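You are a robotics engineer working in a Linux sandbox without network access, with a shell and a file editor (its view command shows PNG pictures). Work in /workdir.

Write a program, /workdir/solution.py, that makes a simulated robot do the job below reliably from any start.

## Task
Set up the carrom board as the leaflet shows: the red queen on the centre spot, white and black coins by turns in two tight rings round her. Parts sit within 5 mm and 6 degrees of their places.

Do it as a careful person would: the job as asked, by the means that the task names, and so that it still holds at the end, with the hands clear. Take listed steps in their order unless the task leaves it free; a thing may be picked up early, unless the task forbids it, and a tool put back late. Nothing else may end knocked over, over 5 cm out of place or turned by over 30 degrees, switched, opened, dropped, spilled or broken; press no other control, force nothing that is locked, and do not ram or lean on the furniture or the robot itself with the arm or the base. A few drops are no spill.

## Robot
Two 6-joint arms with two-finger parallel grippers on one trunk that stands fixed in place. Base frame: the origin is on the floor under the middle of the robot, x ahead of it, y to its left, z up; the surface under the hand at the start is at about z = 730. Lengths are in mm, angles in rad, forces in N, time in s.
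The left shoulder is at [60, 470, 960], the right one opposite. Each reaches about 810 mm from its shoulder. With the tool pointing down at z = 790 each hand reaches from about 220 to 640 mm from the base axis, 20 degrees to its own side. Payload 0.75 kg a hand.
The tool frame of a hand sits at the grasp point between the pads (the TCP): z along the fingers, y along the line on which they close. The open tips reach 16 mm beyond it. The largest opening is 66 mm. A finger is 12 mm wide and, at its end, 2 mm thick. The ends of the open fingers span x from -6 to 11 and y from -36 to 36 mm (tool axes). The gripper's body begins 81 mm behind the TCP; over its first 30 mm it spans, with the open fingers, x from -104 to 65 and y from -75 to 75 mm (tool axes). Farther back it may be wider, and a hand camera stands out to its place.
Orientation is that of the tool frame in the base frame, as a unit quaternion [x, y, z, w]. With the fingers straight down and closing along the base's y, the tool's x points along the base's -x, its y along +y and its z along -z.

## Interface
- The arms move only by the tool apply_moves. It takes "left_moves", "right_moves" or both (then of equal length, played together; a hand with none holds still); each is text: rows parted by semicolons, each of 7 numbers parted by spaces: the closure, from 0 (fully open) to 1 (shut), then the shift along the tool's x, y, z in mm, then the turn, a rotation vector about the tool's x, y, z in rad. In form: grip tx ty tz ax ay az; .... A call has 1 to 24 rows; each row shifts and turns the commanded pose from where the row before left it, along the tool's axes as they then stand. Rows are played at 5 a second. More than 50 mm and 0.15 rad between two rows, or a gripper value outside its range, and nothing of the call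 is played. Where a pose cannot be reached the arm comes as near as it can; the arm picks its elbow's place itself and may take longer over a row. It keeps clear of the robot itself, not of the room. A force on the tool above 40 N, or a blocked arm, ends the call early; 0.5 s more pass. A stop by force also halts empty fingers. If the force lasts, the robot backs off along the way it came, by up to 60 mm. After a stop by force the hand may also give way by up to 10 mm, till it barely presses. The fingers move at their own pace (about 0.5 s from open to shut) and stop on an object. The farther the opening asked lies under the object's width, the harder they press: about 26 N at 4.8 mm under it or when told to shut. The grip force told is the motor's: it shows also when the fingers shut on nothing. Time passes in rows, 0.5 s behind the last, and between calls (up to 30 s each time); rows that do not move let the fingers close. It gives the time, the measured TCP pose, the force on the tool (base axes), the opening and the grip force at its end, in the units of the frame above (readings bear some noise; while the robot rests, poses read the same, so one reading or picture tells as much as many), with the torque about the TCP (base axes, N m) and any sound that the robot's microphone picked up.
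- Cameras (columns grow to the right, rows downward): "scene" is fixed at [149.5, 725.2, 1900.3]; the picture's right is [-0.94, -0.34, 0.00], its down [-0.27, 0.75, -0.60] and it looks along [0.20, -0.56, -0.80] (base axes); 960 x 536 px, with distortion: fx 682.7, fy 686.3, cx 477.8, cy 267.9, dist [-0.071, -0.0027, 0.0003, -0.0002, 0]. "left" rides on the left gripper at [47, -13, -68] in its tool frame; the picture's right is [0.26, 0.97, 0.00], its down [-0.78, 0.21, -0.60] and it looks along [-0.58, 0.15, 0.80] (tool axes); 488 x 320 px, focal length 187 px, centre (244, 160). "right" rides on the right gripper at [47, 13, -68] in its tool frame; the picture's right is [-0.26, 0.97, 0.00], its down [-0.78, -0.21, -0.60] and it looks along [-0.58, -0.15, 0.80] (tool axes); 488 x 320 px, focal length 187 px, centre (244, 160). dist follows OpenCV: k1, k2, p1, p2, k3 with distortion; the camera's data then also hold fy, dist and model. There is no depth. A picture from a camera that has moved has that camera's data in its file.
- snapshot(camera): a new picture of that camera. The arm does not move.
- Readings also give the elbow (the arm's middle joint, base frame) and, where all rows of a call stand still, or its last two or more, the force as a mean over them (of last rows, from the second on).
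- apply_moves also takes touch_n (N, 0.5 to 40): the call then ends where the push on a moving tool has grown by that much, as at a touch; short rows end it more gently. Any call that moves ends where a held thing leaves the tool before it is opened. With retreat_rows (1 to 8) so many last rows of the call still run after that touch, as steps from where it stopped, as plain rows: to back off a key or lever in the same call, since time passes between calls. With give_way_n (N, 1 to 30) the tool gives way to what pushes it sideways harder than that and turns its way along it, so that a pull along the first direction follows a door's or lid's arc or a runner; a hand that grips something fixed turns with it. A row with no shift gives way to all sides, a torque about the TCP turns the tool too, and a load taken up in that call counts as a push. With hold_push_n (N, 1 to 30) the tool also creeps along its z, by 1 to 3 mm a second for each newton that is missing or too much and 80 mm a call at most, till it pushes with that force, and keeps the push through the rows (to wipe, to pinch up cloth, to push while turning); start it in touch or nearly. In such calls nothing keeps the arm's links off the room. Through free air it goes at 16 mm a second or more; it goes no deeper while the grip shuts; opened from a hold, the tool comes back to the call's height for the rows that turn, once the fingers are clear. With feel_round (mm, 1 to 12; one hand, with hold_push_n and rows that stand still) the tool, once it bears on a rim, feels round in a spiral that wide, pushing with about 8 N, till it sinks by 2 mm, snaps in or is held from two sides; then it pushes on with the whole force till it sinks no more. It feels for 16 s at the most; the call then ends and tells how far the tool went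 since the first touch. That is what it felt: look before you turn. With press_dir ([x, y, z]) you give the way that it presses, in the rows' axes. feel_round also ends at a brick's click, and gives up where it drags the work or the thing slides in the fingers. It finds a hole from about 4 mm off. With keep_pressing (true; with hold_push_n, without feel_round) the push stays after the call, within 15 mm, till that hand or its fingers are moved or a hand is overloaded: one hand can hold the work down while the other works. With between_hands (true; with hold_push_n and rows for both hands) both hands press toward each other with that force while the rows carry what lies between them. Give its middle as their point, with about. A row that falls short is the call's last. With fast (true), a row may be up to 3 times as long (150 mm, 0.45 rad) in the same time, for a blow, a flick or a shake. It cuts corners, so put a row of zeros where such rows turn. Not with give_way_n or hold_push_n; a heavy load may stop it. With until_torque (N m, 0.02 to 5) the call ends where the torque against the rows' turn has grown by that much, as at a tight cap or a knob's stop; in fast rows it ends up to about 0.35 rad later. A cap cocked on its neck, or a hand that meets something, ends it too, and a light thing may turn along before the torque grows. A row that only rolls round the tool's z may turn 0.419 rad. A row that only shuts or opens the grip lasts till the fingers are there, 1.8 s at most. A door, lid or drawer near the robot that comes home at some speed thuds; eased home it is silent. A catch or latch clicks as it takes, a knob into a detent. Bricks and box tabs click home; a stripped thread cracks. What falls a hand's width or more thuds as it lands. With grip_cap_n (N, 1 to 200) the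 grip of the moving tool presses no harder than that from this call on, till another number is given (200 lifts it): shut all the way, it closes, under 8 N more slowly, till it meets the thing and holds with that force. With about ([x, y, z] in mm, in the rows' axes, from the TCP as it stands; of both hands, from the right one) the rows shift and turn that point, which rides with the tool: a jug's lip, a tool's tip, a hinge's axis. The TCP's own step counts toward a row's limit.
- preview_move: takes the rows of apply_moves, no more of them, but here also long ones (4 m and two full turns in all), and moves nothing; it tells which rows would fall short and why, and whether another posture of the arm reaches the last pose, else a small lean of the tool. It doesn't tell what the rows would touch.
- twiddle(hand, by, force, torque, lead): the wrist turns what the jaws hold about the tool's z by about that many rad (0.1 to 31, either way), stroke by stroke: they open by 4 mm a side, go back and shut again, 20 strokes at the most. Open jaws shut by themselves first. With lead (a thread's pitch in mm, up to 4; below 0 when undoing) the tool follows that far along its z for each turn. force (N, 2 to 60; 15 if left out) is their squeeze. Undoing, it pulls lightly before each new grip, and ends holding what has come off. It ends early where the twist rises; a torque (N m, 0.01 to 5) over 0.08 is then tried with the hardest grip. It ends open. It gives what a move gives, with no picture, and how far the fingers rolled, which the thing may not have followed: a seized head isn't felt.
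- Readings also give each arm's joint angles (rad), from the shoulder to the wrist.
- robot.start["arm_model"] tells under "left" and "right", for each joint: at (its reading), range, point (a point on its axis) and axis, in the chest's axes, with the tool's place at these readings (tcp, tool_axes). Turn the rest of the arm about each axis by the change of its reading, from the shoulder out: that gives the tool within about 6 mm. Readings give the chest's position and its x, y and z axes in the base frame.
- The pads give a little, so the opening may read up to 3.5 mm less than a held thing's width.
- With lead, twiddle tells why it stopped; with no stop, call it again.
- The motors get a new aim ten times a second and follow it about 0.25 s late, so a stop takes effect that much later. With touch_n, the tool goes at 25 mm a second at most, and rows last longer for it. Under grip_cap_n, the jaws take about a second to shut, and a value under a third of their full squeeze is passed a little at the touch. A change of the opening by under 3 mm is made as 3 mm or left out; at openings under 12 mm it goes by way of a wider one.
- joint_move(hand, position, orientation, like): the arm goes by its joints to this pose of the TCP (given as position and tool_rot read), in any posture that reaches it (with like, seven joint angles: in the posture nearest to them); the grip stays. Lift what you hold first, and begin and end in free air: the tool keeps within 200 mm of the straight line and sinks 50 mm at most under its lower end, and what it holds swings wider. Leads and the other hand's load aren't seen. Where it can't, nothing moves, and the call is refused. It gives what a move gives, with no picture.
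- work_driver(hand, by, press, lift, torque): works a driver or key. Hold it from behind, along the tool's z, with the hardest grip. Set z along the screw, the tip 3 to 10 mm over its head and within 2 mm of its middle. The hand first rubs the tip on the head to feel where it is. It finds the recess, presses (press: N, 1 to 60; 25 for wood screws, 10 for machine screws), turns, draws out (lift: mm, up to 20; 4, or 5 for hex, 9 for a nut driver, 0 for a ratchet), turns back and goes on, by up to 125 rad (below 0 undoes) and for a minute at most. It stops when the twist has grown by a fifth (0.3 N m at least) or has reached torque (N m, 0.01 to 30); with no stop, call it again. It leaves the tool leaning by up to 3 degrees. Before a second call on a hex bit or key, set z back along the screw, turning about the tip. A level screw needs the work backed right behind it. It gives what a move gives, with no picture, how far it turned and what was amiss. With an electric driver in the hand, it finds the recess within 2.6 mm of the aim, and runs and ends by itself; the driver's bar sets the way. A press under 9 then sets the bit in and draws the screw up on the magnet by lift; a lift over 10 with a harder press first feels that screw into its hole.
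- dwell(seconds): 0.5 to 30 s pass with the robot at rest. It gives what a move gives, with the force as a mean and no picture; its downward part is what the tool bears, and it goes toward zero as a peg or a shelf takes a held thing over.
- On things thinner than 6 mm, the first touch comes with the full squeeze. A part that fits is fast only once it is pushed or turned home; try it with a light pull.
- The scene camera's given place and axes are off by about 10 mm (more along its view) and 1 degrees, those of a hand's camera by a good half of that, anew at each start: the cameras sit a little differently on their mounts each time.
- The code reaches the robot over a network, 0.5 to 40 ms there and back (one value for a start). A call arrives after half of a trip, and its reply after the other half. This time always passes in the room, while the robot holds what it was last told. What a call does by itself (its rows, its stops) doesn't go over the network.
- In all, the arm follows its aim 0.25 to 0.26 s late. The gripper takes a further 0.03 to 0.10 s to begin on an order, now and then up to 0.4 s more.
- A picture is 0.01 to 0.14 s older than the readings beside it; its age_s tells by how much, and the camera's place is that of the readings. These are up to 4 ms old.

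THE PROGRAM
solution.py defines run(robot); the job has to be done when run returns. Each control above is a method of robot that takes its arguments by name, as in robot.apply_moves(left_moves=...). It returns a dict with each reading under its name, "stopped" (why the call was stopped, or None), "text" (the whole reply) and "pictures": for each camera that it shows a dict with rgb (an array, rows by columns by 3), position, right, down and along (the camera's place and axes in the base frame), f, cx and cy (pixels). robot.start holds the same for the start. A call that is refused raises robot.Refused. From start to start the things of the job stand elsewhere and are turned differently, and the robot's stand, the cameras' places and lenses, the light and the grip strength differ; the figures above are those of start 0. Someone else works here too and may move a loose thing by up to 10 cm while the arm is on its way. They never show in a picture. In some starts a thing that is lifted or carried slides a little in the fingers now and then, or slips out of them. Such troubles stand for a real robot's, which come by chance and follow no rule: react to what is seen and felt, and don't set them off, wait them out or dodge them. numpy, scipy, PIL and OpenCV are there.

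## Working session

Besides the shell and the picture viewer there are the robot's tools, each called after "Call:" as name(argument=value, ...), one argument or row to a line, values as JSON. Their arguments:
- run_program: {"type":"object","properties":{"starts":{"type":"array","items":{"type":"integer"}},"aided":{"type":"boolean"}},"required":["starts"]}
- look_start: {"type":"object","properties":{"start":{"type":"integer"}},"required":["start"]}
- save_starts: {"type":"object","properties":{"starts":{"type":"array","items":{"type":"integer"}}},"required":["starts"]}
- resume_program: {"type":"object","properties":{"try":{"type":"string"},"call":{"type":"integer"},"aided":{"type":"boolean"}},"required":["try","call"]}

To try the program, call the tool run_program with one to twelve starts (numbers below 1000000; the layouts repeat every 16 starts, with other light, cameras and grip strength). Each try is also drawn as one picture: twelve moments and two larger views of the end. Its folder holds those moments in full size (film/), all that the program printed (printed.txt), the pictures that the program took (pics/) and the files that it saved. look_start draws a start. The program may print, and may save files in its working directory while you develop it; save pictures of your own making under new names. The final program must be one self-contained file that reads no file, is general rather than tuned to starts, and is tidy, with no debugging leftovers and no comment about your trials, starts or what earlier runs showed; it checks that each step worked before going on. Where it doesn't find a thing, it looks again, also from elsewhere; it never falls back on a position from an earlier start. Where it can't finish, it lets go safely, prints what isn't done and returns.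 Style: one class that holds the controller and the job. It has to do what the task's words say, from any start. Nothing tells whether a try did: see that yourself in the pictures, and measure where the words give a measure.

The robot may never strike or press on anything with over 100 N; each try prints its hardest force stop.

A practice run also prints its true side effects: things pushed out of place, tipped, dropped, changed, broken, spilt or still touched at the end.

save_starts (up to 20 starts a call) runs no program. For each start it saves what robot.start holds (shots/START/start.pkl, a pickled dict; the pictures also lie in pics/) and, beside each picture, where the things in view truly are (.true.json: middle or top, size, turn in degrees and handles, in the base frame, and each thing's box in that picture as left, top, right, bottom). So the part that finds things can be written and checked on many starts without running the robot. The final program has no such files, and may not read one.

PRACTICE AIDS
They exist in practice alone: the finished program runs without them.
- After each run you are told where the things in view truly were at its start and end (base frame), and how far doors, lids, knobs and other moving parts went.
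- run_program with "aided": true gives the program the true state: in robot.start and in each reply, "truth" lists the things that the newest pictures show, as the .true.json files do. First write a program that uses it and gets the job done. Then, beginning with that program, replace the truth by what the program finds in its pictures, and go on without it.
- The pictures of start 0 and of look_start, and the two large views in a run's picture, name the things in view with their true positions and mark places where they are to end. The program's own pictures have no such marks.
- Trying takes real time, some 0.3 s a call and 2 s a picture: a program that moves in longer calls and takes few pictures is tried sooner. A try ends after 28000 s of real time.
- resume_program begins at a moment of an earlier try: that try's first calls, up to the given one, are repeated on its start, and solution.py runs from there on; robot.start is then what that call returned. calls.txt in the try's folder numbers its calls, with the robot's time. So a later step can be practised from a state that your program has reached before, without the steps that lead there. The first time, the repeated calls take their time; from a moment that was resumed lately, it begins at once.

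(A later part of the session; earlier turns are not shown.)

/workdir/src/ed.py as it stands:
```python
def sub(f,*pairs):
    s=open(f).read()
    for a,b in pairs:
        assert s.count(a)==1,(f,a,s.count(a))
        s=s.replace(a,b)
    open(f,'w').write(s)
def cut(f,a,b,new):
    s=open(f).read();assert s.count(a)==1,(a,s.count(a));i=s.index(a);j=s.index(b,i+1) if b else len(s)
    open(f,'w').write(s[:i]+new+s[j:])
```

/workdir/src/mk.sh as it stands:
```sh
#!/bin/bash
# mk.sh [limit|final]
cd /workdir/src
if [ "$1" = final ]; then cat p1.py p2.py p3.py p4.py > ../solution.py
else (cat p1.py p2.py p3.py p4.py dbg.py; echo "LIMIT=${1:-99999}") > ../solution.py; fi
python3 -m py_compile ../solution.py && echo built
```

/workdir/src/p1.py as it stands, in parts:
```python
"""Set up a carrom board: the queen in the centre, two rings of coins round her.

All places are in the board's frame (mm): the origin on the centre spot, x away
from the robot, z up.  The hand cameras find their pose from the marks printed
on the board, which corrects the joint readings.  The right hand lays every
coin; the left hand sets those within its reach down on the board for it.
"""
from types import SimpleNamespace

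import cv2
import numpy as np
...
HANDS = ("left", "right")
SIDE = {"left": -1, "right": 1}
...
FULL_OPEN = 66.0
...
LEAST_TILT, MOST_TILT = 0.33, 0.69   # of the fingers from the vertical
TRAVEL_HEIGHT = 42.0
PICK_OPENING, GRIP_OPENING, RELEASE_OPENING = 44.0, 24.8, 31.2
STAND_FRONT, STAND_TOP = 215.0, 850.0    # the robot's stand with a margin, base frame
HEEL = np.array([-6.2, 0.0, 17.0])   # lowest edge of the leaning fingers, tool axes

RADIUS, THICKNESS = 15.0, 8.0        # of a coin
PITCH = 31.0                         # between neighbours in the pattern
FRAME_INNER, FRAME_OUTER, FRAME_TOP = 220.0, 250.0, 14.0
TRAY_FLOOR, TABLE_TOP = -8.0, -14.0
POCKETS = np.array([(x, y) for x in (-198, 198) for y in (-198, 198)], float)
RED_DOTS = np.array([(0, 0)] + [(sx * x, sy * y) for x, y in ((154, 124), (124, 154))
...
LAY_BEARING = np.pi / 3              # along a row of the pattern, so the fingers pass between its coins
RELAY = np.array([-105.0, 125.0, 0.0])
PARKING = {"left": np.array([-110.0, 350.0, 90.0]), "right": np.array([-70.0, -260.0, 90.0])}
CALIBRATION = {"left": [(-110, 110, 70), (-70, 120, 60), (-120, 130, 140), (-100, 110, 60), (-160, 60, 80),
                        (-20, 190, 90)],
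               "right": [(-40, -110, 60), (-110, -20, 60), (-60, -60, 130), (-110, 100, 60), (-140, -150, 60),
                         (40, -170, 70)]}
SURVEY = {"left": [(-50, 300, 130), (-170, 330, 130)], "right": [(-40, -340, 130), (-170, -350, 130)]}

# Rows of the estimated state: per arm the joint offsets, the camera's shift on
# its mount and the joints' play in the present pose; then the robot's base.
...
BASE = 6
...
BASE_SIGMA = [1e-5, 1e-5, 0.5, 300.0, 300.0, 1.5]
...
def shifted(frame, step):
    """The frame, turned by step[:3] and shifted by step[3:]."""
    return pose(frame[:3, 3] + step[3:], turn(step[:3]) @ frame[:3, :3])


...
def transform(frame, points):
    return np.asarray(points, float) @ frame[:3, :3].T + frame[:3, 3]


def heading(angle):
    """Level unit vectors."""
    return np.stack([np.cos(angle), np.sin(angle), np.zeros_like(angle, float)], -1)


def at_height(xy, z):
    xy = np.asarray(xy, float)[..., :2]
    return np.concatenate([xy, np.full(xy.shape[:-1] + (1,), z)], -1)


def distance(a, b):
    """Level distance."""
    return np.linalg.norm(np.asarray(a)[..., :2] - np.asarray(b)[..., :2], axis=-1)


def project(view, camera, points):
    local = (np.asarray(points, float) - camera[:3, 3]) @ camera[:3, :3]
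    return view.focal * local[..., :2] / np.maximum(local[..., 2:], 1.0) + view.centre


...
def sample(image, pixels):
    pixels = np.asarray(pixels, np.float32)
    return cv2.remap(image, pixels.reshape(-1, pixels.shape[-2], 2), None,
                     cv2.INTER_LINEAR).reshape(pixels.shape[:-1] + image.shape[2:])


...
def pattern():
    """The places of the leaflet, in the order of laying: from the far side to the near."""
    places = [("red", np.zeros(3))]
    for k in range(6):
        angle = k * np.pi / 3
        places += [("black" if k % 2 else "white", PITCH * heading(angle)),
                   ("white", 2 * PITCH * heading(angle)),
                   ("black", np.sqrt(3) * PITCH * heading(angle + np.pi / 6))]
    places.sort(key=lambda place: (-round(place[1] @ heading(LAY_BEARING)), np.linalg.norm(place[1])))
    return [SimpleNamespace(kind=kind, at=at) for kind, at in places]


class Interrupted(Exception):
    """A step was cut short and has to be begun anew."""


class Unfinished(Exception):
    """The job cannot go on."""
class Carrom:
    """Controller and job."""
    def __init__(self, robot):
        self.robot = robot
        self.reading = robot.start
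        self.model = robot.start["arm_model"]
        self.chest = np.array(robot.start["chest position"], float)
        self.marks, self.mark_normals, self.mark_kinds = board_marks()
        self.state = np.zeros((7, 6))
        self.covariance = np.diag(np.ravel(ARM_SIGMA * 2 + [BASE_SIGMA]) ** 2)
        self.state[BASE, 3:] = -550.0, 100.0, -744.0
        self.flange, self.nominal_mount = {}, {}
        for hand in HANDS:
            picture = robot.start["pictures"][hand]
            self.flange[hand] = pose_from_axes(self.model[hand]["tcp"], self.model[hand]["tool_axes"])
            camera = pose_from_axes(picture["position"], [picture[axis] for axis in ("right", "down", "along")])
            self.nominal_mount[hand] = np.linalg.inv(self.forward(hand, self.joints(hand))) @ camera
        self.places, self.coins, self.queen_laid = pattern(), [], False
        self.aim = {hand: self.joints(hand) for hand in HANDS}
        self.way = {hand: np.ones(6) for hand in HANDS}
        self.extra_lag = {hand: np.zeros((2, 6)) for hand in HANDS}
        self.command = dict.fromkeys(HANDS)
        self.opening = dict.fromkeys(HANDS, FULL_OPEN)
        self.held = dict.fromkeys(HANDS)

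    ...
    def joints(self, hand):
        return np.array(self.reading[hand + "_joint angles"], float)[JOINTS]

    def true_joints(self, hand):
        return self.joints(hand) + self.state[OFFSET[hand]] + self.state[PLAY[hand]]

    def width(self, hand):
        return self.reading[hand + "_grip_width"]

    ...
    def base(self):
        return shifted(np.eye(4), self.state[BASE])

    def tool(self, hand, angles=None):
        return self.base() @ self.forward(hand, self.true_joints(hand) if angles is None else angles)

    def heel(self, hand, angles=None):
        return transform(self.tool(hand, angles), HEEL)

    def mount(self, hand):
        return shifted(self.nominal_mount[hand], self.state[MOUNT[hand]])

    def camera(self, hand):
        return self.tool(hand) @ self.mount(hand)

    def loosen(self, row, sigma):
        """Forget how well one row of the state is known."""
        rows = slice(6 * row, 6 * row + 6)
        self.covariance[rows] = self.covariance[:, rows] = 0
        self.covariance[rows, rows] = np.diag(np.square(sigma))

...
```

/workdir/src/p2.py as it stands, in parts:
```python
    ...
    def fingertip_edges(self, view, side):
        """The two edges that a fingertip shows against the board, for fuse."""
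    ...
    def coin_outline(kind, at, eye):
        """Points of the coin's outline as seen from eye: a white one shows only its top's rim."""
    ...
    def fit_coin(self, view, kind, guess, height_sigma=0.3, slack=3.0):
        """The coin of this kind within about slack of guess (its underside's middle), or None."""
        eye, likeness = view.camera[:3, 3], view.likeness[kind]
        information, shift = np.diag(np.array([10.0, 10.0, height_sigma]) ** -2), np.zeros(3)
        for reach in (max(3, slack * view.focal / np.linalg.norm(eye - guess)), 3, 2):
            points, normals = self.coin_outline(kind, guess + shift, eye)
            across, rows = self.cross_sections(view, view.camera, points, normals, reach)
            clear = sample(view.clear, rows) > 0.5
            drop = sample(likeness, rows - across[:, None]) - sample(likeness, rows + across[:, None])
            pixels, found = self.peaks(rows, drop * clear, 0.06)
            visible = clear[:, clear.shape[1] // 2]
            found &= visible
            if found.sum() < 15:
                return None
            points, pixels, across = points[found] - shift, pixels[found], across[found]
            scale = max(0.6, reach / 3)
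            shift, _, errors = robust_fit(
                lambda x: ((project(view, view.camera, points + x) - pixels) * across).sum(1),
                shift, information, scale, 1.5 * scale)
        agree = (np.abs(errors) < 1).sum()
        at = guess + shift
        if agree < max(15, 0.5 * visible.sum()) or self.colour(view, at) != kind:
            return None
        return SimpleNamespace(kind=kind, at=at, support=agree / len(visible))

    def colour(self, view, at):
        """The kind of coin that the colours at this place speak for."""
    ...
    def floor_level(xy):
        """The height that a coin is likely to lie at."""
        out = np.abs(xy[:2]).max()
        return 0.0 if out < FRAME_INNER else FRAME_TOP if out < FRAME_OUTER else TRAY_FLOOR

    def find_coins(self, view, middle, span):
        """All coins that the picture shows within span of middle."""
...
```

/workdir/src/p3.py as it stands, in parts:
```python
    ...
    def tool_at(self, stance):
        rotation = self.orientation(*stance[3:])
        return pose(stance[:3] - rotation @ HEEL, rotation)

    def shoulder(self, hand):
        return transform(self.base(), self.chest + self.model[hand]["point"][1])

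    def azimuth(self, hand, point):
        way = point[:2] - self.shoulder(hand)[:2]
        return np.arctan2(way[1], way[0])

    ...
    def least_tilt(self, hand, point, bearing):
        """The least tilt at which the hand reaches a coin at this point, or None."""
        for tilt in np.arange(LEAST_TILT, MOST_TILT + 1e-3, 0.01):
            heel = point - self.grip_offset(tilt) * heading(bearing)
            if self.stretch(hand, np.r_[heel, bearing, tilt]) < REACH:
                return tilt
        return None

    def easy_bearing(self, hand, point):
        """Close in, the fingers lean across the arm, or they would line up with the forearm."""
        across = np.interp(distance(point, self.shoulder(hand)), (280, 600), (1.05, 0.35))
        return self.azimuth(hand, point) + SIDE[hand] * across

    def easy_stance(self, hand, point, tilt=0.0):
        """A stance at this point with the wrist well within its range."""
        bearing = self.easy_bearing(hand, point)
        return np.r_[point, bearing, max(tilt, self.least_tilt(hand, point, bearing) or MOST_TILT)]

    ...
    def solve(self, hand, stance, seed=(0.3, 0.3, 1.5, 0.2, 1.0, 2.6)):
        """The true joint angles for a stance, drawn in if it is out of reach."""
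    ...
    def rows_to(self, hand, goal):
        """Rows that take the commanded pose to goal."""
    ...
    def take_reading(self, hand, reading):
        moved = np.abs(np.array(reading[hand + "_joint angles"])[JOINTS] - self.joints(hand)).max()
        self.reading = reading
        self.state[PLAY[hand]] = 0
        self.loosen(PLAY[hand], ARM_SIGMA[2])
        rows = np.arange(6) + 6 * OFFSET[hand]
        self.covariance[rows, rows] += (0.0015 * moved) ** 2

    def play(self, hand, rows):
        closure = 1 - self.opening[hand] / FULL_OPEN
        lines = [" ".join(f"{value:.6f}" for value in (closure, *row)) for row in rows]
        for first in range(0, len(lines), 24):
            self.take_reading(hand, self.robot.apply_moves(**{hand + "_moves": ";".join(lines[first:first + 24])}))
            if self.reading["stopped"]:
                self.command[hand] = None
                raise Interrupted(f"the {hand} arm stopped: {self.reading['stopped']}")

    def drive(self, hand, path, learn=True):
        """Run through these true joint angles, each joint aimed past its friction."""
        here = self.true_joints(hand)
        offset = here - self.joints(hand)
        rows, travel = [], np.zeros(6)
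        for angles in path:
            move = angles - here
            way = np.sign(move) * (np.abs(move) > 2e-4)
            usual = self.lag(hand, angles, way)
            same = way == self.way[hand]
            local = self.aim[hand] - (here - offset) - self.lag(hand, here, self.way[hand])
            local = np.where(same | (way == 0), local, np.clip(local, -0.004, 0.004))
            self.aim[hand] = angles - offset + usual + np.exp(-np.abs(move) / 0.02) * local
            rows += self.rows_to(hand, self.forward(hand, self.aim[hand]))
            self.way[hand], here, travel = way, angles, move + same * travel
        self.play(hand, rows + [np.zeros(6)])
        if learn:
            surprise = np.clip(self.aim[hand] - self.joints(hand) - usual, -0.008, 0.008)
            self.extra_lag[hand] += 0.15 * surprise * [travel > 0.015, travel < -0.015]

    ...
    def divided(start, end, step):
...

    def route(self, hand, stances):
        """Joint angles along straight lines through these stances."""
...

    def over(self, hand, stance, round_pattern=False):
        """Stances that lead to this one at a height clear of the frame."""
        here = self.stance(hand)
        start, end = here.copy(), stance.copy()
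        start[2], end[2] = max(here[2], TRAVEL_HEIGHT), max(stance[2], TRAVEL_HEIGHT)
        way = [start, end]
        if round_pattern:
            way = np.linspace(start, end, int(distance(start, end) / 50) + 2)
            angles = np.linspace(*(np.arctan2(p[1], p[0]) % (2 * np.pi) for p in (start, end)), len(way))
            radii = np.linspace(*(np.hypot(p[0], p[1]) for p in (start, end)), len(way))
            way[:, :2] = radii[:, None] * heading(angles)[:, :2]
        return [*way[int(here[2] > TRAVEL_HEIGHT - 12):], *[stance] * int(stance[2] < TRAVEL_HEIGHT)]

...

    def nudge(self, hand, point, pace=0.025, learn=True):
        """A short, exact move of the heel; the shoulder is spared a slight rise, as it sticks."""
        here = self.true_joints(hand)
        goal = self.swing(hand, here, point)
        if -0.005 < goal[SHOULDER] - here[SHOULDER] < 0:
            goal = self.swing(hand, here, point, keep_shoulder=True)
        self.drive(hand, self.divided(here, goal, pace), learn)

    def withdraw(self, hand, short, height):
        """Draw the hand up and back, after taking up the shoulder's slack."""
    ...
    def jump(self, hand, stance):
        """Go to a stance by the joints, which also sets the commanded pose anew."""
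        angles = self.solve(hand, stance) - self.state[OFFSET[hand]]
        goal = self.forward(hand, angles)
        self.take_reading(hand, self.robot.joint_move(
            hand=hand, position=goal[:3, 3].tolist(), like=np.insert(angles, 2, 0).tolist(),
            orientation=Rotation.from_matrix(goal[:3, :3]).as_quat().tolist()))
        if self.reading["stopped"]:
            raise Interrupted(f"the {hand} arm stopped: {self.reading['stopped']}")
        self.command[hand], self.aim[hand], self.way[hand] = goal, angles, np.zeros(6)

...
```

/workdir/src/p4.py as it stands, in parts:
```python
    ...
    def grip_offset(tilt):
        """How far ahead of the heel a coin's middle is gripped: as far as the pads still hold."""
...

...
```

```bash
cd /workdir/src; mkdir -p old; cp p?.py dbg.py old/; python3 - <<'E'
from ed import *
cut('p1.py','"""Set up a carrom','from types','''"""Set up a carrom board: the queen in the centre, two rings of coins round her.

All places are in the board's frame (mm): the origin on the centre spot, x away
from the robot, z up.  The hand cameras find their pose from the marks printed
on the board, which corrects the joint readings.  The left hand brings the coins
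on its side to the board.  The right hand sets each coin down a little short of
its place and pushes it home slowly, as coins glide on the board.  The pattern
is inspected after every coin, and one that is off is drawn back by its top.
"""
''')
cut('p1.py','TRAVEL_HEIGHT = 42.0','STAND_FRONT','''TRAVEL_HEIGHT = 42.0
PICK_OPENING, NARROW_OPENING = 44.0, 14.0
GRIP_OFFSET, PUSH_OFFSET = 5.5, 23.5     # of a coin's middle ahead of the heel
''')
sub('p1.py',('PITCH = 31.0 ','PITCH = 30.8 '),('TRAY_FLOOR, TABLE_TOP = -8.0, -14.0\n','TRAY_FLOOR = -8.0\n'),
("        self.places, self.coins, self.queen_laid = pattern(), [], False\n","""        self.places, self.coins, self.queen_laid = pattern(), [], False
        self.stock = Counter(place.kind for place in self.places)
        self.last_seen = {kind: np.zeros(3) for kind in self.stock}
        self.calibrated, self.active = [], "right"
"""),
("from types import","from collections import Counter\nfrom types import"),
("SimpleNamespace(kind=kind, at=at) for kind, at in places","SimpleNamespace(kind=kind, at=at, repairs=0) for kind, at in places"),
('class Interrupted(','''def new_coin(kind, at, support, upright=False):
    """A coin as far as it is known: at is the middle of its underside, or of its foot if it is upright."""
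    return SimpleNamespace(kind=kind, at=at, support=support, upright=upright, failures=0)


class Interrupted('''),
('def project(','''def distance_from_way(point, start, end):
    """Level distance from the straight way between two points."""
    way = (end - start)[:2]
    return distance(point, start[:2] + way * np.clip((point - start)[:2] @ way / (way @ way + 1e-9), 0, 1))


def off_centre(point):
    """The distance from the centre as the square frame measures it."""
    return np.abs(np.asarray(point)[..., :2]).max(-1)


def project('''))
cut('p1.py','RELAY = ','PARKING =','''RING_ROAD = 115.0                    # radius on which coins are carried round the pattern
RELAYS = np.array([(-135, 90, 0), (-90, 140, 0), (-160, 35, 0), (-35, 160, 0), (-160, -25, 0)], float)
''')
cut('p1.py','SURVEY =','# Rows of','''LOOKOUTS = np.array([(x, y, 0) for x in (-60, -180) for y in (-480, -330, -130, 60, 200, 330, 480)]
                    + [(70, y, 0) for y in (-480, -330, -150, 180, 330, 480)] + [(-270, -60, 0)], float)

''')
sub('p2.py',("return SimpleNamespace(kind=kind, at=at, support=agree / len(visible))","return new_coin(kind, at, agree / len(visible))"),
("        out = np.abs(xy[:2]).max()\n","        out = off_centre(xy)\n"))
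open('p2.py','a').write('''    def find_patches(self, view, kind):
        return []

''')
sub('p3.py',("heel = point - self.grip_offset(tilt) * heading(bearing)","heel = point - GRIP_OFFSET * heading(bearing)"))
cut('p3.py','    def play(','    def drive(','''    def order(self, hand, control, **arguments):
        """Use one of the robot's controls; if it is refused or stopped, the commanded pose is lost."""
        try:
            self.take_reading(hand, control(**arguments))
            trouble = self.reading["stopped"]
        except self.robot.Refused as refusal:
            trouble = refusal
        if trouble:
            self.command[hand] = None
            raise Interrupted(f"the {hand} arm: {trouble}")

    def play(self, hand, rows):
        closure = 1 - self.opening[hand] / FULL_OPEN
        lines = [" ".join(f"{value:.6f}" for value in (closure, *row)) for row in rows]
        for first in range(0, len(lines), 24):
            self.order(hand, self.robot.apply_moves, **{hand + "_moves": ";".join(lines[first:first + 24])})

''')
cut('p3.py','    def over(','    def nudge(','''    def over(self, hand, stance):
        """Stances that lead to this one at a height clear of the frame."""
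        here = self.stance(hand)
        start, end = here.copy(), stance.copy()
        start[2], end[2] = max(here[2], TRAVEL_HEIGHT), max(stance[2], TRAVEL_HEIGHT)
        return [start] * int(here[2] < TRAVEL_HEIGHT - 12) + [end] + [stance] * int(stance[2] < TRAVEL_HEIGHT)

    def travel(self, hand, stance):
        self.drive(hand, self.route(hand, self.over(hand, stance)))

    def arrive(self, hand, way, stance, short, height):
        """Follow a way and end short of a stance and above it, where nudges can take over."""
        path = self.route(hand, way)
        point = stance[:3] - short * heading(stance[3]) + (0, 0, height)
        goal = self.swing(hand, self.solve(hand, stance, path[-1]), point)
        self.drive(hand, path + self.divided(path[-1], goal, 0.05))

    def approach(self, hand, stance, short, height):
        """Arrive from above."""
        above = stance + np.r_[(0, 0, height + 16) - (short + 8) * heading(stance[3]), 0, 0]
        self.arrive(hand, self.over(hand, above), stance, short, height)

''')
cut('p3.py','        self.take_reading(hand, self.robot.joint_move(',None,'''        self.order(hand, self.robot.joint_move, hand=hand, position=goal[:3, 3].tolist(),
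                   orientation=Rotation.from_matrix(goal[:3, :3]).as_quat().tolist(),
                   like=np.insert(angles, 2, 0).tolist())
        self.command[hand], self.aim[hand], self.way[hand] = goal, angles, np.zeros(6)

    def rise(self, hand):
        """Go straight up from wherever a step broke off."""
        if self.command[hand] is not None:
            self.withdraw(hand, 0, max(5, TRAVEL_HEIGHT - self.heel(hand)[2]))
            return
        self.command[hand] = self.forward(hand, self.joints(hand))
        rows = []
        for _ in range(4):
            rows += self.rows_to(hand, shifted(self.command[hand], np.array([0, 0, 0, 0, 0, 20.0])))
        self.play(hand, rows)
        self.jump(hand, self.easy_stance(hand, at_height(self.heel(hand), max(self.heel(hand)[2], 80))))

    def use(self, hand):
        """Give this hand the board to itself."""
        other = HANDS[hand == "left"]
        if other in self.calibrated:
            self.park(other)
        self.active = hand

    def park(self, hand):
        if distance(self.heel(hand), PARKING[hand]) > 30 and SIDE[hand] * self.heel(hand)[1] > -300 \\
                or self.heel(hand)[2] < 60:
            self.active = hand
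            self.travel(hand, self.easy_stance(hand, PARKING[hand]))

''')
open('p4.py','w').write('''    # ---- Keeping track of the coins

    def note_coins(self, view, middle, span):
        """Bring the list of coins up to date with what a picture shows."""
        found, kept = self.find_coins(view, middle, span), []
        for coin in self.coins:
            same = [new for new in found if distance(coin.at, new.at) < 22]
            for new in same:
                new.failures = coin.failures
            outline = project(view, view.camera, self.coin_outline(coin.kind, coin.at, view.camera[:3, 3])[0])
            in_view = sample(view.clear, outline).mean() > 0.85 and distance(coin.at, middle) < span - 5
            if not same and (coin.upright or not in_view or self.colour(view, coin.at) == coin.kind):
                kept.append(coin)
        self.coins = kept + found
        return found

    def forget(self, coin):
        self.coins = [other for other in self.coins if other is not coin]
        self.last_seen[coin.kind] = coin.at

    def refit(self, view, coin, slack=3.0):
        """Measure a coin anew from close by."""
        level = self.floor_level(coin.at)
        if coin.upright:
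            seen = [at for at in self.find_patches(view, coin.kind) if distance(at, coin.at) < 20]
        else:
            fit = self.fit_coin(view, coin.kind, at_height(coin.at, level), 0.3 if level == 0 else 3.0, slack)
            seen = [new.at for new in ([fit] if fit else self.find_coins(view, coin.at, 15)) if new.kind == coin.kind]
        if not seen:
            self.forget(coin)
            raise Interrupted(f"a {coin.kind} coin is no longer where it was seen")
        coin.at = seen[0]

    def look_over(self, point, height=110.0):
        """Look at the coins round a point with the hand on that side."""
        hand = "left" if point[1] > 150 else "right"
        self.use(hand)
        if not self.held[hand]:
            self.opening[hand] = FULL_OPEN
        self.travel(hand, self.easy_stance(hand, at_height(point - 25 * heading(self.easy_bearing(hand, point)), height)))
        view = self.look(hand)
        self.note_coins(view, point, 1.5 * height)
        return view

    def inspect(self):
        """Measure the pattern; if the board is not where it was, find it and all coins anew."""
        if not self.look_over(np.zeros(3), 90.0).on_board:
            self.coins = []
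            self.loosen(BASE, [*BASE_SIGMA[:2], 0.2, 60, 60, 0.5])
            self.search_board()
            self.look_over(np.zeros(3), 90.0)

    def count(self, kind):
        return sum(coin.kind == kind for coin in self.coins)

    def search(self, kind):
        """Look for coins of a kind till all are known: first for flat ones, then for ones on edge."""
        start, views = self.last_seen[kind], []
        for point in [start, *sorted(LOOKOUTS, key=lambda point: distance(point, start))]:
            views.append(self.look_over(point))
            if self.count(kind) >= self.stock[kind]:
                return
        checked = []
        for point in (point for view in views for point in self.find_patches(view, kind)):
            if len(checked) < 8 and all(distance(point, other) > 25 for other in checked):
                checked.append(point)
                patches = self.find_patches(self.look_over(point, 60.0), kind)
                self.coins += [new_coin(kind, at, 0.0, True) for at in patches if distance(at, point) < 20][:1]
                if self.count(kind) >= self.stock[kind]:
                    return
        self.stock[kind] = self.count(kind)

    def laid(self, place):
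        """The coin that lies on this place or nearly, or None."""
        return next((coin for coin in self.coins if coin.kind == place.kind and not coin.upright
                     and distance(coin.at, place.at) < 14), None)

    def loose_coins(self):
        laid = [self.laid(place) for place in self.places]
        return [coin for coin in self.coins if not any(coin is other for other in laid)]

    def room_along(self, start, end, moving=None):
        """How near the middle of any other coin a straight way comes."""
        return min([distance_from_way(coin.at, start, end) for coin in self.coins if coin is not moving] + [99.0])

    # ---- Handling one coin

    def clearance(self, stance, others):
        """The least gap between the open hand and the frame, the robot's stand or these coins."""
        fingers = [(x, side * (PICK_OPENING / 2 + y), z) for side in (-1, 1)
                   for back, front, y, z in ((-6, 5, 2, 16), (-8, 7, 6, 8), (-10, 10, 13, -8)) for x in (back, 0, front)]
        body = [(-112, y, z) for y in (-25, 25) for z in (-120, -85)]
        points = transform(self.tool_at(stance), fingers + body)
        in_base = transform(np.linalg.inv(self.base()), points)
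        middle = (FRAME_INNER + FRAME_OUTER) / 2
        gaps = [np.maximum(np.abs(off_centre(points) - middle) - (FRAME_OUTER - middle), points[:, 2] - FRAME_TOP),
                np.maximum(in_base[:, 0] - STAND_FRONT, in_base[:, 2] - STAND_TOP)]
        gaps += [np.maximum(distance(points, coin.at) - RADIUS, points[:, 2] - coin.at[2] - THICKNESS)
                 for coin in others]
        return np.min(gaps)

    def plan_grip(self, hand, coin):
        """The best stance in which to grip a coin and its clearance, or None.

        After a failure the fingers close along one or the other side of the
        trays, in case they met a rim.
        """
        others = [other for other in self.coins if other is not coin and distance(other.at, coin.at) < 70]
        wanted = (self.easy_bearing(hand, coin.at), SIDE[hand] * np.pi / 2, 0.0)[coin.failures % 3]
        plans = []
        for swing in np.arange(-0.55, 1.75, 0.08):
            bearing = self.azimuth(hand, coin.at) + SIDE[hand] * swing
            tilt = self.least_tilt(hand, coin.at, bearing)
            if tilt and (swing > 0.2 or distance(coin.at, self.shoulder(hand)) > 420):
                stance = np.r_[coin.at - GRIP_OFFSET * heading(bearing), bearing, tilt]
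                room = self.clearance(stance, others)
                plans.append((2 * abs(bearing - wanted) + 5 * tilt - min(room, 6), stance, room))
        return min(plans, key=lambda plan: plan[0])[1:] if plans else None

    def pick(self, hand, coin, stance):
        """Grip a coin by its edge and lift it."""
        forward = heading(stance[3])
        coin.failures += 1
        self.use(hand)
        self.opening[hand] = PICK_OPENING
        self.approach(hand, stance, 10, 36 if coin.upright else 30)
        self.refit(self.look(hand), coin, 6.0)
        self.nudge(hand, coin.at - (GRIP_OFFSET + 5) * forward + (0, 0, 11))
        for attempt in range(6):
            if not coin.upright:
                self.refit(self.look(hand), coin)
            miss = coin.at - GRIP_OFFSET * forward - self.heel(hand)
            if distance(miss, (0, 0)) < 2.2 and miss[2] > -1.2 or attempt == 5:
                break
            self.nudge(hand, self.heel(hand) + miss - 0.2 * (miss @ forward) * forward - (0, 0, 1), 0.02, learn=False)
        if distance(miss, (0, 0)) > 5 or miss[2] < -4:
            raise Interrupted(f"the fingers did not get down round a {coin.kind} coin")
        self.set_opening(hand, 0.0)
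        if not self.holding(hand):
            raise Interrupted(f"the fingers missed a {coin.kind} coin")
        self.forget(coin)
        self.held[hand] = SimpleNamespace(kind=coin.kind, upright=coin.upright, tilt=stance[4])
        self.withdraw(hand, 4, self.carry_height(coin.at) - min(coin.at[2], self.heel(hand)[2]))

    def holding(self, hand):
        return self.opening[hand] == 0 and self.width(hand) > 3.5

    def carry_height(self, point):
        """Coins are carried low, where a fall does least harm, but clear of what lies in the way."""
        if abs(off_centre(point) - (FRAME_INNER + FRAME_OUTER) / 2) < 65:
            return FRAME_TOP + 13
        below = [coin.at[2] + (2 * RADIUS if coin.upright else THICKNESS)
                 for coin in self.loose_coins() if distance(coin.at, point) < 65]
        return max(below + [0.0]) + 12

    def carry(self, hand, stance):
        """Take the held coin to just above a stance, past the pockets and round the pattern."""
        here, forward = self.stance(hand), heading(stance[3])
        lane = 14.0
        if distance(stance, (0, 0)) < RING_ROAD:
            lane = max(lane, stance[:3] @ forward + np.sqrt(RING_ROAD ** 2 - np.cross(stance[:3], forward)[2] ** 2))
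        entry = stance[:3] - lane * forward
        angles = [(np.arctan2(y, x) - LAY_BEARING) % (2 * np.pi) + LAY_BEARING for x, y in (here[:2], entry[:2])]
        radii = np.clip([distance(here, (0, 0)), distance(entry, (0, 0))], RING_ROAD, 175)
        if distance(here, (0, 0)) > 190:
            off_diagonal = angles[0] % (np.pi / 2) - np.pi / 4
            angles[0] += np.copysign(max(0.0, 0.38 - abs(off_diagonal)), off_diagonal)
        count = int(abs(angles[1] - angles[0]) / 0.19) + 2
        arc = np.linspace(*radii, count)[:, None] * heading(np.linspace(*angles, count))
        corners = [at_height(here, 0), *arc, stance[:3] - 14 * forward]
        points = [point for start, end in zip(corners, corners[1:]) if distance(start, end) > 3
                  for point in self.divided(start, end, 27)]
        turning = np.minimum(1, np.arange(1, len(points) + 1) / max(1, len(points) - lane / 27))
        way = [np.r_[at_height(point, self.carry_height(point)), here[3:] + share * (stance[3:] - here[3:])]
               for point, share in zip(points, turning)]
        self.arrive(hand, way, stance, 7, 10)

    def set_down(self, hand, spot, bearing):
        """Carry the held coin to a spot on the board and let go; the fingers stay round it."""
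        held = self.held[hand]
        tilt = max(held.tilt, self.least_tilt(hand, spot, bearing) or MOST_TILT)
        stance = np.r_[spot - GRIP_OFFSET * heading(bearing), bearing, tilt]
        self.carry(hand, stance)
        if not self.look(hand).on_board:
            raise Interrupted("the board is not where it was")
        for _ in range(3):
            if self.heel(hand)[2] > 1.5 and not held.upright:
                self.nudge(hand, stance[:3], learn=False)
        if not self.holding(hand):
            raise Interrupted(f"a {held.kind} coin slipped from the fingers")
        if held.upright:
            self.tip_out(hand)
        else:
            self.set_opening(hand, PICK_OPENING)
        self.held[hand] = None
        self.coins.append(new_coin(held.kind, at_height(self.heel(hand) + GRIP_OFFSET * heading(bearing), 0), 1.0))
        return self.coins[-1]

    def tip_out(self, hand):
        """Let go of a coin that was gripped on edge with the hand leaning, so that it falls flat."""
        level = self.command[hand]
        bearing = self.stance(hand)[3]
        lean = 0.55 * SIDE[hand] * heading(bearing) - 0.28 * heading(bearing + np.pi / 2)
        self.play(hand, self.rows_to(hand, shifted(level, np.r_[lean, 0, 0, 3])))
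        self.set_opening(hand, PICK_OPENING)
        self.play(hand, self.rows_to(hand, shifted(self.command[hand], np.array([0, 0, 0, 0, 0, 30.0])))
                  + self.rows_to(hand, shifted(level, np.array([0, 0, 0, 0, 0, 30.0]))))
        self.aim[hand] = self.aim[hand] - (0, 0.05, 0, 0, 0, 0)

    def put_aside(self, hand):
        """Set the held coin down on a free spot that both hands reach."""
        spot = max(RELAYS, key=lambda spot: min(self.room_along(spot, spot), 58))
        self.use(hand)
        coin = self.set_down(hand, spot, self.easy_bearing(hand, spot))
        self.withdraw(hand, 10, 36)
        self.refit(self.look(hand), coin, 6.0)

    def lay(self, place):
        """Set the held coin down short of its place and push it home ahead of the narrowed fingers."""
        bearing = np.interp(distance(place.at, self.shoulder("right")), (670, 730), (LAY_BEARING, 0.65))
        forward, short = heading(bearing), 22.0
        while (self.least_tilt("right", place.at - short * forward, bearing) or np.pi) > self.held["right"].tilt + 0.05:
            short += 2
        coin = self.set_down("right", place.at - short * forward, bearing)
        self.queen_laid |= coin.kind == "red"
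        for _ in range(3):
            self.nudge("right", coin.at - (PUSH_OFFSET + 5) * forward + (0, 0, 2), 0.05)
            self.refit(self.look("right"), coin, 6.0)
            if (coin.at - self.heel("right")) @ forward > PUSH_OFFSET + 0.5:
                break
        self.set_opening("right", NARROW_OPENING)
        ahead = PUSH_OFFSET * forward
        for _ in range(12):
            left = (place.at - coin.at) @ forward
            if left < 0.9:
                break
            goal = place.at - max(0.0, 0.3 * left - 0.6, left - 30) * forward
            self.nudge("right", at_height(goal - ahead, 0.5), np.clip(left / 900, 0.005, 0.025), learn=False)
            coin.at = at_height(self.heel("right") + ahead, 0)
            self.refit(self.look("right"), coin, 4.0)
            ahead = at_height(coin.at - self.heel("right"), 0)
        self.withdraw("right", 25, 30)
        self.inspect()

    def drag(self, coin, target):
        """Draw a coin over the board with the fingertips resting on its top."""
        bearing = self.azimuth("right", coin.at) + 0.2 if distance(coin.at, self.shoulder("right")) > 640 \\
            else self.easy_bearing("right", coin.at)
        seat = (0, 0, THICKNESS) - GRIP_OFFSET * heading(bearing)
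        stance = np.r_[coin.at + seat, bearing, self.least_tilt("right", coin.at, bearing) or MOST_TILT]
        coin.failures += 1
        self.use("right")
        self.opening["right"] = NARROW_OPENING
        self.approach("right", stance, 14, 22)
        for short, height in ((5, 7), (1.5, -2.5)):
            self.refit(self.look("right"), coin, 4.0)
            self.nudge("right", coin.at + seat - short * heading(bearing) + (0, 0, height), 0.02, learn=False)
        step = np.zeros(3)
        for _ in range(12):
            coin.at = coin.at + step
            self.refit(self.look("right"), coin, 4.0)
            left = distance(coin.at, target)
            if left < 1.0 or distance(coin.at + seat, self.heel("right")) > 9:
                break
            before = self.heel("right")
            self.nudge("right", before + at_height((target - coin.at) * min(0.85, 25 / left), -1.5),
                       np.clip(left / 600, 0.005, 0.03), learn=False)
            step = at_height(self.heel("right") - before, 0)
        self.withdraw("right", 0, 30)
        self.inspect()

    # ---- The job

    def in_base(self, point):
        return transform(self.base(), point)

    def search_board(self):
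        """Look for the board from several places within the right hand's reach."""
        for point in ((470, -190, 910), (430, -120, 880), (500, -300, 900), (400, -20, 900), (380, -250, 950)):
            self.travel("right", self.easy_stance("right", self.in_base(point), 0.56))
            if self.find_board(self.picture("right"), 3):
                return
        raise Unfinished("the board was not found")

    def calibrate(self, hand):
        """Learn the camera's mount from the fingertips and the joints' offsets from the board."""
        self.use(hand)
        edges = []
        for point in CALIBRATION[hand][:2]:
            self.travel(hand, self.easy_stance(hand, np.array(point)))
            for opening in (FULL_OPEN, 46, 28):
                self.set_opening(hand, opening)
                view = self.picture(hand)
                edges += self.fingertip_edges(view, -1) + self.fingertip_edges(view, 1)
        if not self.fit_mount(view, edges):
            raise Unfinished(f"the {hand} fingertips were not made out")
        self.opening[hand], found = PICK_OPENING, False
        for point in CALIBRATION[hand][2:]:
            self.travel(hand, self.easy_stance(hand, np.array(point), 0.45))
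            found = found and self.look(hand).on_board or self.find_board(self.picture(hand), 2)
        if not found:
            raise Unfinished(f"the {hand} hand's camera did not find the board")
        self.calibrated.append(hand)

    def prepare(self):
        for hand in HANDS:
            self.active = hand
            self.jump(hand, self.easy_stance(hand, self.in_base((420, -SIDE[hand] * 400, 930))))
        self.search_board()
        for hand in reversed(HANDS):
            self.calibrate(hand)
        self.last_seen = {kind: np.array([-90.0, -350.0 if kind == "black" else 350.0, 0.0]) for kind in self.stock}

    def fetch(self, coins):
        """Pick up the handiest of these coins; which hand has it, or None if none can be gripped."""
        for coin in sorted(coins, key=lambda coin: (coin.failures, off_centre(coin.at) > FRAME_INNER,
                                                    coin.support < 0.6, -coin.at[0])):
            hands = ("right", "left") if coin.at[1] < 170 else ("left",)
            plans = [(hand, *plan) for hand in hands for plan in [self.plan_grip(hand, coin)] if plan]
            if not plans:
                continue
            hand, stance, room = next((plan for plan in plans if plan[2] > 0), plans[0])
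            if room < 0 and coin.at[2] > -2 and not coin.upright and coin.failures < 2 and hand == "right":
                self.clear_away(coin)
                return None
            self.pick(hand, coin, stance)
            return hand
        raise Unfinished("a coin lies out of reach")

    def clear_away(self, coin):
        """Draw a coin to a free spot outside the ring road."""
        spots = [radius * heading(angle) for radius in (150, 180) for angle in np.arange(2.0, 6.0, 0.1)]

        def cost(spot):
            start = coin.at + 6 * (spot - coin.at) / (distance(spot, coin.at) + 1e-9)
            return (distance(spot, coin.at) - 20 * min(self.room_along(start, spot, coin), 33)
                    - 10 * min(self.room_along(spot, spot, coin), 55) + 300 * (distance(spot, coin.at) < 20))

        self.drag(coin, min((spot for spot in spots if self.least_tilt("right", spot, self.azimuth("right", spot))),
                            key=cost))

    def obstacles(self, place):
        """The coins in the way of filling a place: loose ones near the pattern and laid ones behind it."""
        forward = heading(LAY_BEARING)
        empty = [other.at for other in self.places if not self.laid(other)]
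        loose = [coin for coin in self.loose_coins() if distance(coin.at, empty).min() < 33
                 or distance(coin.at, (0, 0)) < RING_ROAD + 20 and coin.at @ forward < 40]
        behind = [self.laid(other) for other in self.places
                  if self.laid(other) and (place.at - other.at) @ forward > 0.45 * distance(place.at, other.at)]
        return loose + behind

    def advance(self):
        """Do what is needed next; False once nothing is."""
        if len(self.calibrated) < len(HANDS):
            self.prepare()
        for hand in HANDS:
            if self.held[hand]:
                self.put_aside(hand)
        for kind in ("black", "white", "red"):
            if self.count(kind) < self.stock[kind]:
                self.search(kind)
        upright = [coin for coin in self.coins if coin.upright]
        if upright:
            self.fetch(upright)
            return True
        empty = [place for place in self.places if not self.laid(place)]
        if empty:
            place = empty[0]
            spares = [coin for coin in self.loose_coins() if coin.kind == place.kind]
            for coin in spares:
                if distance(coin.at, place.at) < 60 and self.room_along(coin.at, place.at, coin) > 26 \\
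                        and coin.failures < 3:
                    self.drag(coin, place.at)
                    return True
            obstacles = [coin for coin in self.obstacles(place) if coin.failures < 8]
            if obstacles:
                self.clear_away(min(obstacles, key=lambda coin: coin.at @ heading(LAY_BEARING)))
                return True
        off = [other for other in self.places if self.laid(other) and other.repairs < 4
               and distance(self.laid(other).at, other.at) > 2.6 + 0.3 * other.repairs
               and self.least_tilt("right", other.at, self.azimuth("right", other.at))]
        if off:
            worst = max(off, key=lambda other: distance(self.laid(other).at, other.at))
            worst.repairs += 1
            self.drag(self.laid(worst), worst.at)
        elif not empty:
            return False
        elif not spares:
            self.stock[place.kind] += 1
            self.search(place.kind)
            if not any(coin.kind == place.kind for coin in self.loose_coins()):
                raise Unfinished(f"a {place.kind} coin was not found")
        elif self.fetch(spares) == "right":
            self.lay(place)
        return True

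    def recover(self):
        """After a step broke off: get clear, and see what became of the coins."""
        hand = self.active
        spot = at_height(self.heel(hand), 0)
        if self.held[hand] and not self.holding(hand):
            self.last_seen[self.held[hand].kind], self.held[hand] = spot, None
        self.rise(hand)
        if len(self.calibrated) == len(HANDS):
            self.look_over(spot)
            self.inspect()

    def set_up(self):
        shaken = False
        try:
            for _ in range(150):
                try:
                    if shaken:
                        self.recover()
                    shaken = False
                    if not self.advance():
                        break
                except Interrupted as reason:
                    print(reason)
                    shaken = True
        except Unfinished as reason:
            print(reason)
        for hand in HANDS:
            self.park(hand)


def run(robot):
    Carrom(robot).set_up()
''')
E
cat > dbg.py <<'E'


import pickle, time, traceback, sys
np.set_printoptions(precision=1,suppress=True,linewidth=220,sign=' ')
class Counted:
    def __init__(s,r): s.r=r;s.n=0;s.start=r.start;s.Refused=r.Refused;s.truth=None
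    def __getattr__(s,k):
        f=getattr(s.r,k)
        def g(**kw):
            s.n+=1;x=f(**kw)
            if k=='snapshot': s.truth=x.get('truth')
            return x
        return g
class Dbg(Carrom):
    def __init__(s,r):
        s.f=open('log.txt','w');s.V=[];s.phase='';s.t0=time.time();s.ev=[];super().__init__(r)
    def L(s,*a):
        print(s.robot.n,*a,file=s.f,flush=True)
    def picture(s,h):
        v=super().picture(h);s.V.append(dict(n=s.robot.n,hand=h,phase=s.phase,f=v.focal,fits=[],width=s.width(h),q=s.joints(h),held=s.held[h] and s.held[h].kind,truth=s.robot.truth,queen=s.queen_laid));s.rec(v);return v
    def rec(s,v):
        s.V[-1].update(camera=v.camera,on=v.on_board,tool=s.tool(v.hand),mount=s.mount(v.hand),state=s.state.copy(),coins=[(c.kind,c.at) for c in s.coins])
    def look(s,h):
        a=s.heel(h);v=super().look(h);s.rec(v);st=s.stance(h)
        s.L('   look',int(v.on_board),'heel',st[:3],np.degrees(st[3:]),'corr',st[:3]-a);return v
    def find_board(s,v,least):
        ok=super().find_board(v,least);s.rec(v);s.L('find_board',ok,s.state[BASE][2:]*[57.3,1,1,1]);return ok
    def fit_mount(s,v,E):
        ok=super().fit_mount(v,E);s.L('mount',ok,s.mount(v.hand)[:3,3],np.array([(project(v,s.mount(v.hand),p)-u)@n for p,u,n in E]));return ok
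    def fit_coin(s,v,kind,guess,*a,**k):
        c=super().fit_coin(v,kind,guess,*a,**k);s.V[-1]['fits'].append((kind,guess,c and c.at,c and c.support));return c
    def refit(s,v,coin,*a):
        s.V[-1]['refit']=(coin.kind,coin.at,a);super().refit(v,coin,*a);d=coin.at-s.heel(v.hand);b=s.stance(v.hand)[3];F=s.V[-1]['fits']
        s.L('     coin',coin.at,'rel',np.array([d@heading(b),d@heading(b+np.pi/2),d[2]]),'sup %.2f'%(F and F[0][3] or 0))
    def note_coins(s,v,*a):
        s.V[-1]['note']=a;F=super().note_coins(v,*a);s.L('     seen',' '.join('%s%.1f,%.1f,%.0f(%.1f)'%(k.kind[0],*k.at,k.support) for k in F));return F
    def errs(s):
        return ' '.join('%s%.1f'%(p.kind[0],distance(s.laid(p).at,p.at)) if s.laid(p) else '-' for p in s.places)
    def inspect(s):
        s.phase='inspect';super().inspect();s.L('STATE',s.errs(),'| loose',''.join(sorted(c.kind[0] for c in s.loose_coins())))
    def drive(s,h,path,learn=True):
        q0=s.true_joints(h);super().drive(h,path,learn);q=s.true_joints(h)
        s.L('  drive',h[0],len(path),'goal',s.heel(h,path[-1]),'err',s.heel(h)-s.heel(h,path[-1]),'dq',np.round(1e3*(path[-1]-q0)).astype(int),'lag',np.round(1e3*(s.aim[h]-s.joints(h))).astype(int))
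    def set_opening(s,h,w):
        super().set_opening(h,w);s.L('  opening',h[0],w,s.width(h),s.reading[h+'_grip_force'])
    def order(s,h,*a,**k):
        try: super().order(h,*a,**k)
        except Interrupted as e:
            s.L('STOP',str(e)[:90],s.heel(h));raise
    def pick(s,h,coin,st):
        s.phase='pick';s.L('PICK',h,coin.kind,coin.at,np.degrees(st[3:]),'up'*coin.upright,'t',s.reading['clock'],round(time.time()-s.t0));super().pick(h,coin,st)
    def advance(s):
        if s.robot.n>LIMIT: raise SystemExit
        return super().advance()
    def lay(s,p):
        s.phase='lay';s.L('LAY',p.at);super().lay(p)
    def put_aside(s,h):
        s.phase='aside';s.L('ASIDE',h);super().put_aside(h)
    def drag(s,c,t):
        s.phase='drag';s.L('DRAG',c.kind,c.at,t);s.ev.append('drag%d'%s.robot.n);super().drag(c,t)
    def search(s,k):
        s.phase='search';s.L('SEARCH',k,s.count(k),s.last_seen[k]);s.ev.append('search%d'%s.robot.n);super().search(k)
    def recover(s):
        s.phase='recover';s.L('RECOVER');s.ev.append('recover%d'%s.robot.n);super().recover()
def run(robot):
    c=Dbg(Counted(robot))
    try: c.set_up()
    except SystemExit: pass
    except BaseException: traceback.print_exc(file=sys.stdout)
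    pickle.dump(c.V,open('views.pkl','wb'))
    print('calls',c.robot.n,'real',round(time.time()-c.t0),'err',c.errs(),'|',*c.ev)
E
./mk.sh 330
```

```text
built
```

Call:
run_program(
  starts=[3,9],
  aided=true,
)

```text
start 3: the program ran to its end; ended at 0 s after 0 calls; force stops 0; side effects: none; picture: runs/012_start3/film.png
truly, at the start (base frame, mm): carrom board middle [538.0, -97.0, 744.0], turned -90.0 degrees; red queen middle [550.0, 295.0, 740.0], turned -3.0 degrees; white carrom coin middle [345.0, 243.0, 740.0], turned -3.0 degrees; white carrom coin middle [396.0, 244.0, 740.0], turned -3.0 degrees; white carrom coin middle [448.0, 240.0, 740.0], turned -3.0 degrees; white carrom coin middle [496.0, 240.0, 740.0], turned -3.0 degrees; white carrom coin middle [549.0, 234.0, 740.0], turned -3.0 degrees; white carrom coin middle [350.0, 304.0, 740.0], turned -3.0 degrees; white carrom coin middle [401.0, 301.0, 740.0], turned -3.0 degrees; white carrom coin middle [450.0, 298.0, 740.0], turned -3.0 degrees; white carrom coin middle [501.0, 298.0, 740.0], turned -3.0 degrees; black carrom coin middle [327.0, -482.0, 740.0], turned -1.0 degrees; black carrom coin middle [381.0, -481.0, 740.0], turned -1.0 degrees; black carrom coin middle [431.0, -481.0, 740.0], turned -1.0 degrees; black carrom coin middle [331.0, -424.0, 740.0], turned -1.0 degrees; black carrom coin middle [379.0, -420.0, 740.0], turned -1.0 degrees
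truly, at the end (base frame, mm): carrom board middle [538.0, -97.0, 744.0], turned -90.0 degrees; red queen middle [550.0, 295.0, 740.0], turned -3.0 degrees; white carrom coin middle [345.0, 243.0, 740.0], turned -3.0 degrees; white carrom coin middle [396.0, 244.0, 740.0], turned -3.0 degrees; white carrom coin middle [448.0, 240.0, 740.0], turned -3.0 degrees; white carrom coin middle [496.0, 240.0, 740.0], turned -3.0 degrees; white carrom coin middle [549.0, 234.0, 740.0], turned -3.0 degrees; white carrom coin middle [350.0, 304.0, 740.0], turned -3.0 degrees; white carrom coin middle [401.0, 301.0, 740.0], turned -3.0 degrees; white carrom coin middle [450.0, 298.0, 740.0], turned -3.0 degrees; white carrom coin middle [501.0, 298.0, 740.0], turned -3.0 degrees; black carrom coin middle [327.0, -482.0, 740.0], turned -1.0 degrees; black carrom coin middle [381.0, -481.0, 740.0], turned -1.0 degrees; black carrom coin middle [431.0, -481.0, 740.0], turned -1.0 degrees; black carrom coin middle [331.0, -424.0, 740.0], turned -1.0 degrees; black carrom coin middle [379.0, -420.0, 740.0], turned -1.0 degrees
Traceback (most recent call last):
  File "solution.py", line 1279, in run
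    try: c.set_up()
         ~~~~~~~~^^
  File "solution.py", line 1200, in set_up
    if not self.advance():
           ~~~~~~~~~~~~^^
  File "solution.py", line 1266, in advance
    return super().advance()
           ~~~~~~~~~~~~~~~^^
  File "solution.py", line 1139, in advance
    self.prepare()
    ~~~~~~~~~~~~^^
  File "solution.py", line 1092, in prepare
    self.jump(hand, self.easy_stance(hand, self.in_base((420, -SIDE[hand] * 400, 930))))
    ~~~~~~~~~^^^^^^^^^^^^^^^^^^^^^^^^^^^^^^^^^^^^^^^^^^^^^^^^^^^^^^^^^^^^^^^^^^^^^^^^^^^
  File "solution.py", line 755, in jump
    self.order(hand, self.robot.joint_move, hand=hand, position=goal[:3, 3].tolist(),
    ~~~~~~~~~~^^^^^^^^^^^^^^^^^^^^^^^^^^^^^^^^^^^^^^^^^^^^^^^^^^^^^^^^^^^^^^^^^^^^^^^
  File "solution.py", line 1259, in order
    try: super().order(h,*a,**k)
         ~~~~~~~~~~~~~^^^^^^^^^^
TypeError: Carrom.order() got multiple values for argument 'hand'
calls 0 real 0 err - - - - - - - - - - - - - - - - - - - |

start 9: the program ran to its end; ended at 0 s after 0 calls; force stops 0; side effects: none; picture: runs/012_start9/film.png
truly, at the start (base frame, mm): carrom board middle [638.0, -97.0, 744.0], turned -90.0 degrees; red queen middle [665.0, 313.0, 740.0], turned -12.0 degrees; white carrom coin middle [455.0, 295.0, 740.0], turned -12.0 degrees; white carrom coin middle [505.0, 288.0, 740.0], turned -12.0 degrees; white carrom coin middle [556.0, 275.0, 740.0], turned -12.0 degrees; white carrom coin middle [603.0, 267.0, 740.0], turned -12.0 degrees; white carrom coin middle [654.0, 253.0, 740.0], turned -12.0 degrees; white carrom coin middle [469.0, 355.0, 740.0], turned -12.0 degrees; white carrom coin middle [519.0, 343.0, 740.0], turned -12.0 degrees; white carrom coin middle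 [566.0, 332.0, 740.0], turned -12.0 degrees; white carrom coin middle [617.0, 324.0, 740.0], turned -12.0 degrees; black carrom coin middle [452.0, -516.0, 740.0], turned 8.0 degrees; black carrom coin middle [506.0, -506.0, 740.0], turned 8.0 degrees; black carrom coin middle [555.0, -498.0, 740.0], turned 8.0 degrees; black carrom coin middle [602.0, -489.0, 740.0], turned 8.0 degrees; black carrom coin middle [652.0, -484.0, 740.0], turned 8.0 degrees
truly, at the end (base frame, mm): carrom board middle [638.0, -97.0, 744.0], turned -90.0 degrees; red queen middle [665.0, 313.0, 740.0], turned -12.0 degrees; white carrom coin middle [455.0, 295.0, 740.0], turned -12.0 degrees; white carrom coin middle [505.0, 288.0, 740.0], turned -12.0 degrees; white carrom coin middle [556.0, 275.0, 740.0], turned -12.0 degrees; white carrom coin middle [603.0, 267.0, 740.0], turned -12.0 degrees; white carrom coin middle [654.0, 253.0, 740.0], turned -12.0 degrees; white carrom coin middle [469.0, 355.0, 740.0], turned -12.0 degrees; white carrom coin middle [519.0, 343.0, 740.0], turned -12.0 degrees; white carrom coin middle [566.0, 332.0, 740.0], turned -12.0 degrees; white carrom coin middle [617.0, 324.0, 740.0], turned -12.0 degrees; black carrom coin middle [452.0, -516.0, 740.0], turned 8.0 degrees; black carrom coin middle [506.0, -506.0, 740.0], turned 8.0 degrees; black carrom coin middle [555.0, -498.0, 740.0], turned 8.0 degrees; black carrom coin middle [602.0, -489.0, 740.0], turned 8.0 degrees; black carrom coin middle [652.0, -484.0, 740.0], turned 8.0 degrees
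Traceback (most recent call last):
  File "solution.py", line 1279, in run
    try: c.set_up()
         ~~~~~~~~^^
  File "solution.py", line 1200, in set_up
    if not self.advance():
           ~~~~~~~~~~~~^^
  File "solution.py", line 1266, in advance
    return super().advance()
           ~~~~~~~~~~~~~~~^^
  File "solution.py", line 1139, in advance
    self.prepare()
    ~~~~~~~~~~~~^^
  File "solution.py", line 1092, in prepare
    self.jump(hand, self.easy_stance(hand, self.in_base((420, -SIDE[hand] * 400, 930))))
    ~~~~~~~~~^^^^^^^^^^^^^^^^^^^^^^^^^^^^^^^^^^^^^^^^^^^^^^^^^^^^^^^^^^^^^^^^^^^^^^^^^^^
  File "solution.py", line 755, in jump
    self.order(hand, self.robot.joint_move, hand=hand, position=goal[:3, 3].tolist(),
    ~~~~~~~~~~^^^^^^^^^^^^^^^^^^^^^^^^^^^^^^^^^^^^^^^^^^^^^^^^^^^^^^^^^^^^^^^^^^^^^^^
  File "solution.py", line 1259, in order
    try: super().order(h,*a,**k)
         ~~~~~~~~~~~~~^^^^^^^^^^
TypeError: Carrom.order() got multiple values for argument 'hand'
calls 0 real 0 err - - - - - - - - - - - - - - - - - - - |
```

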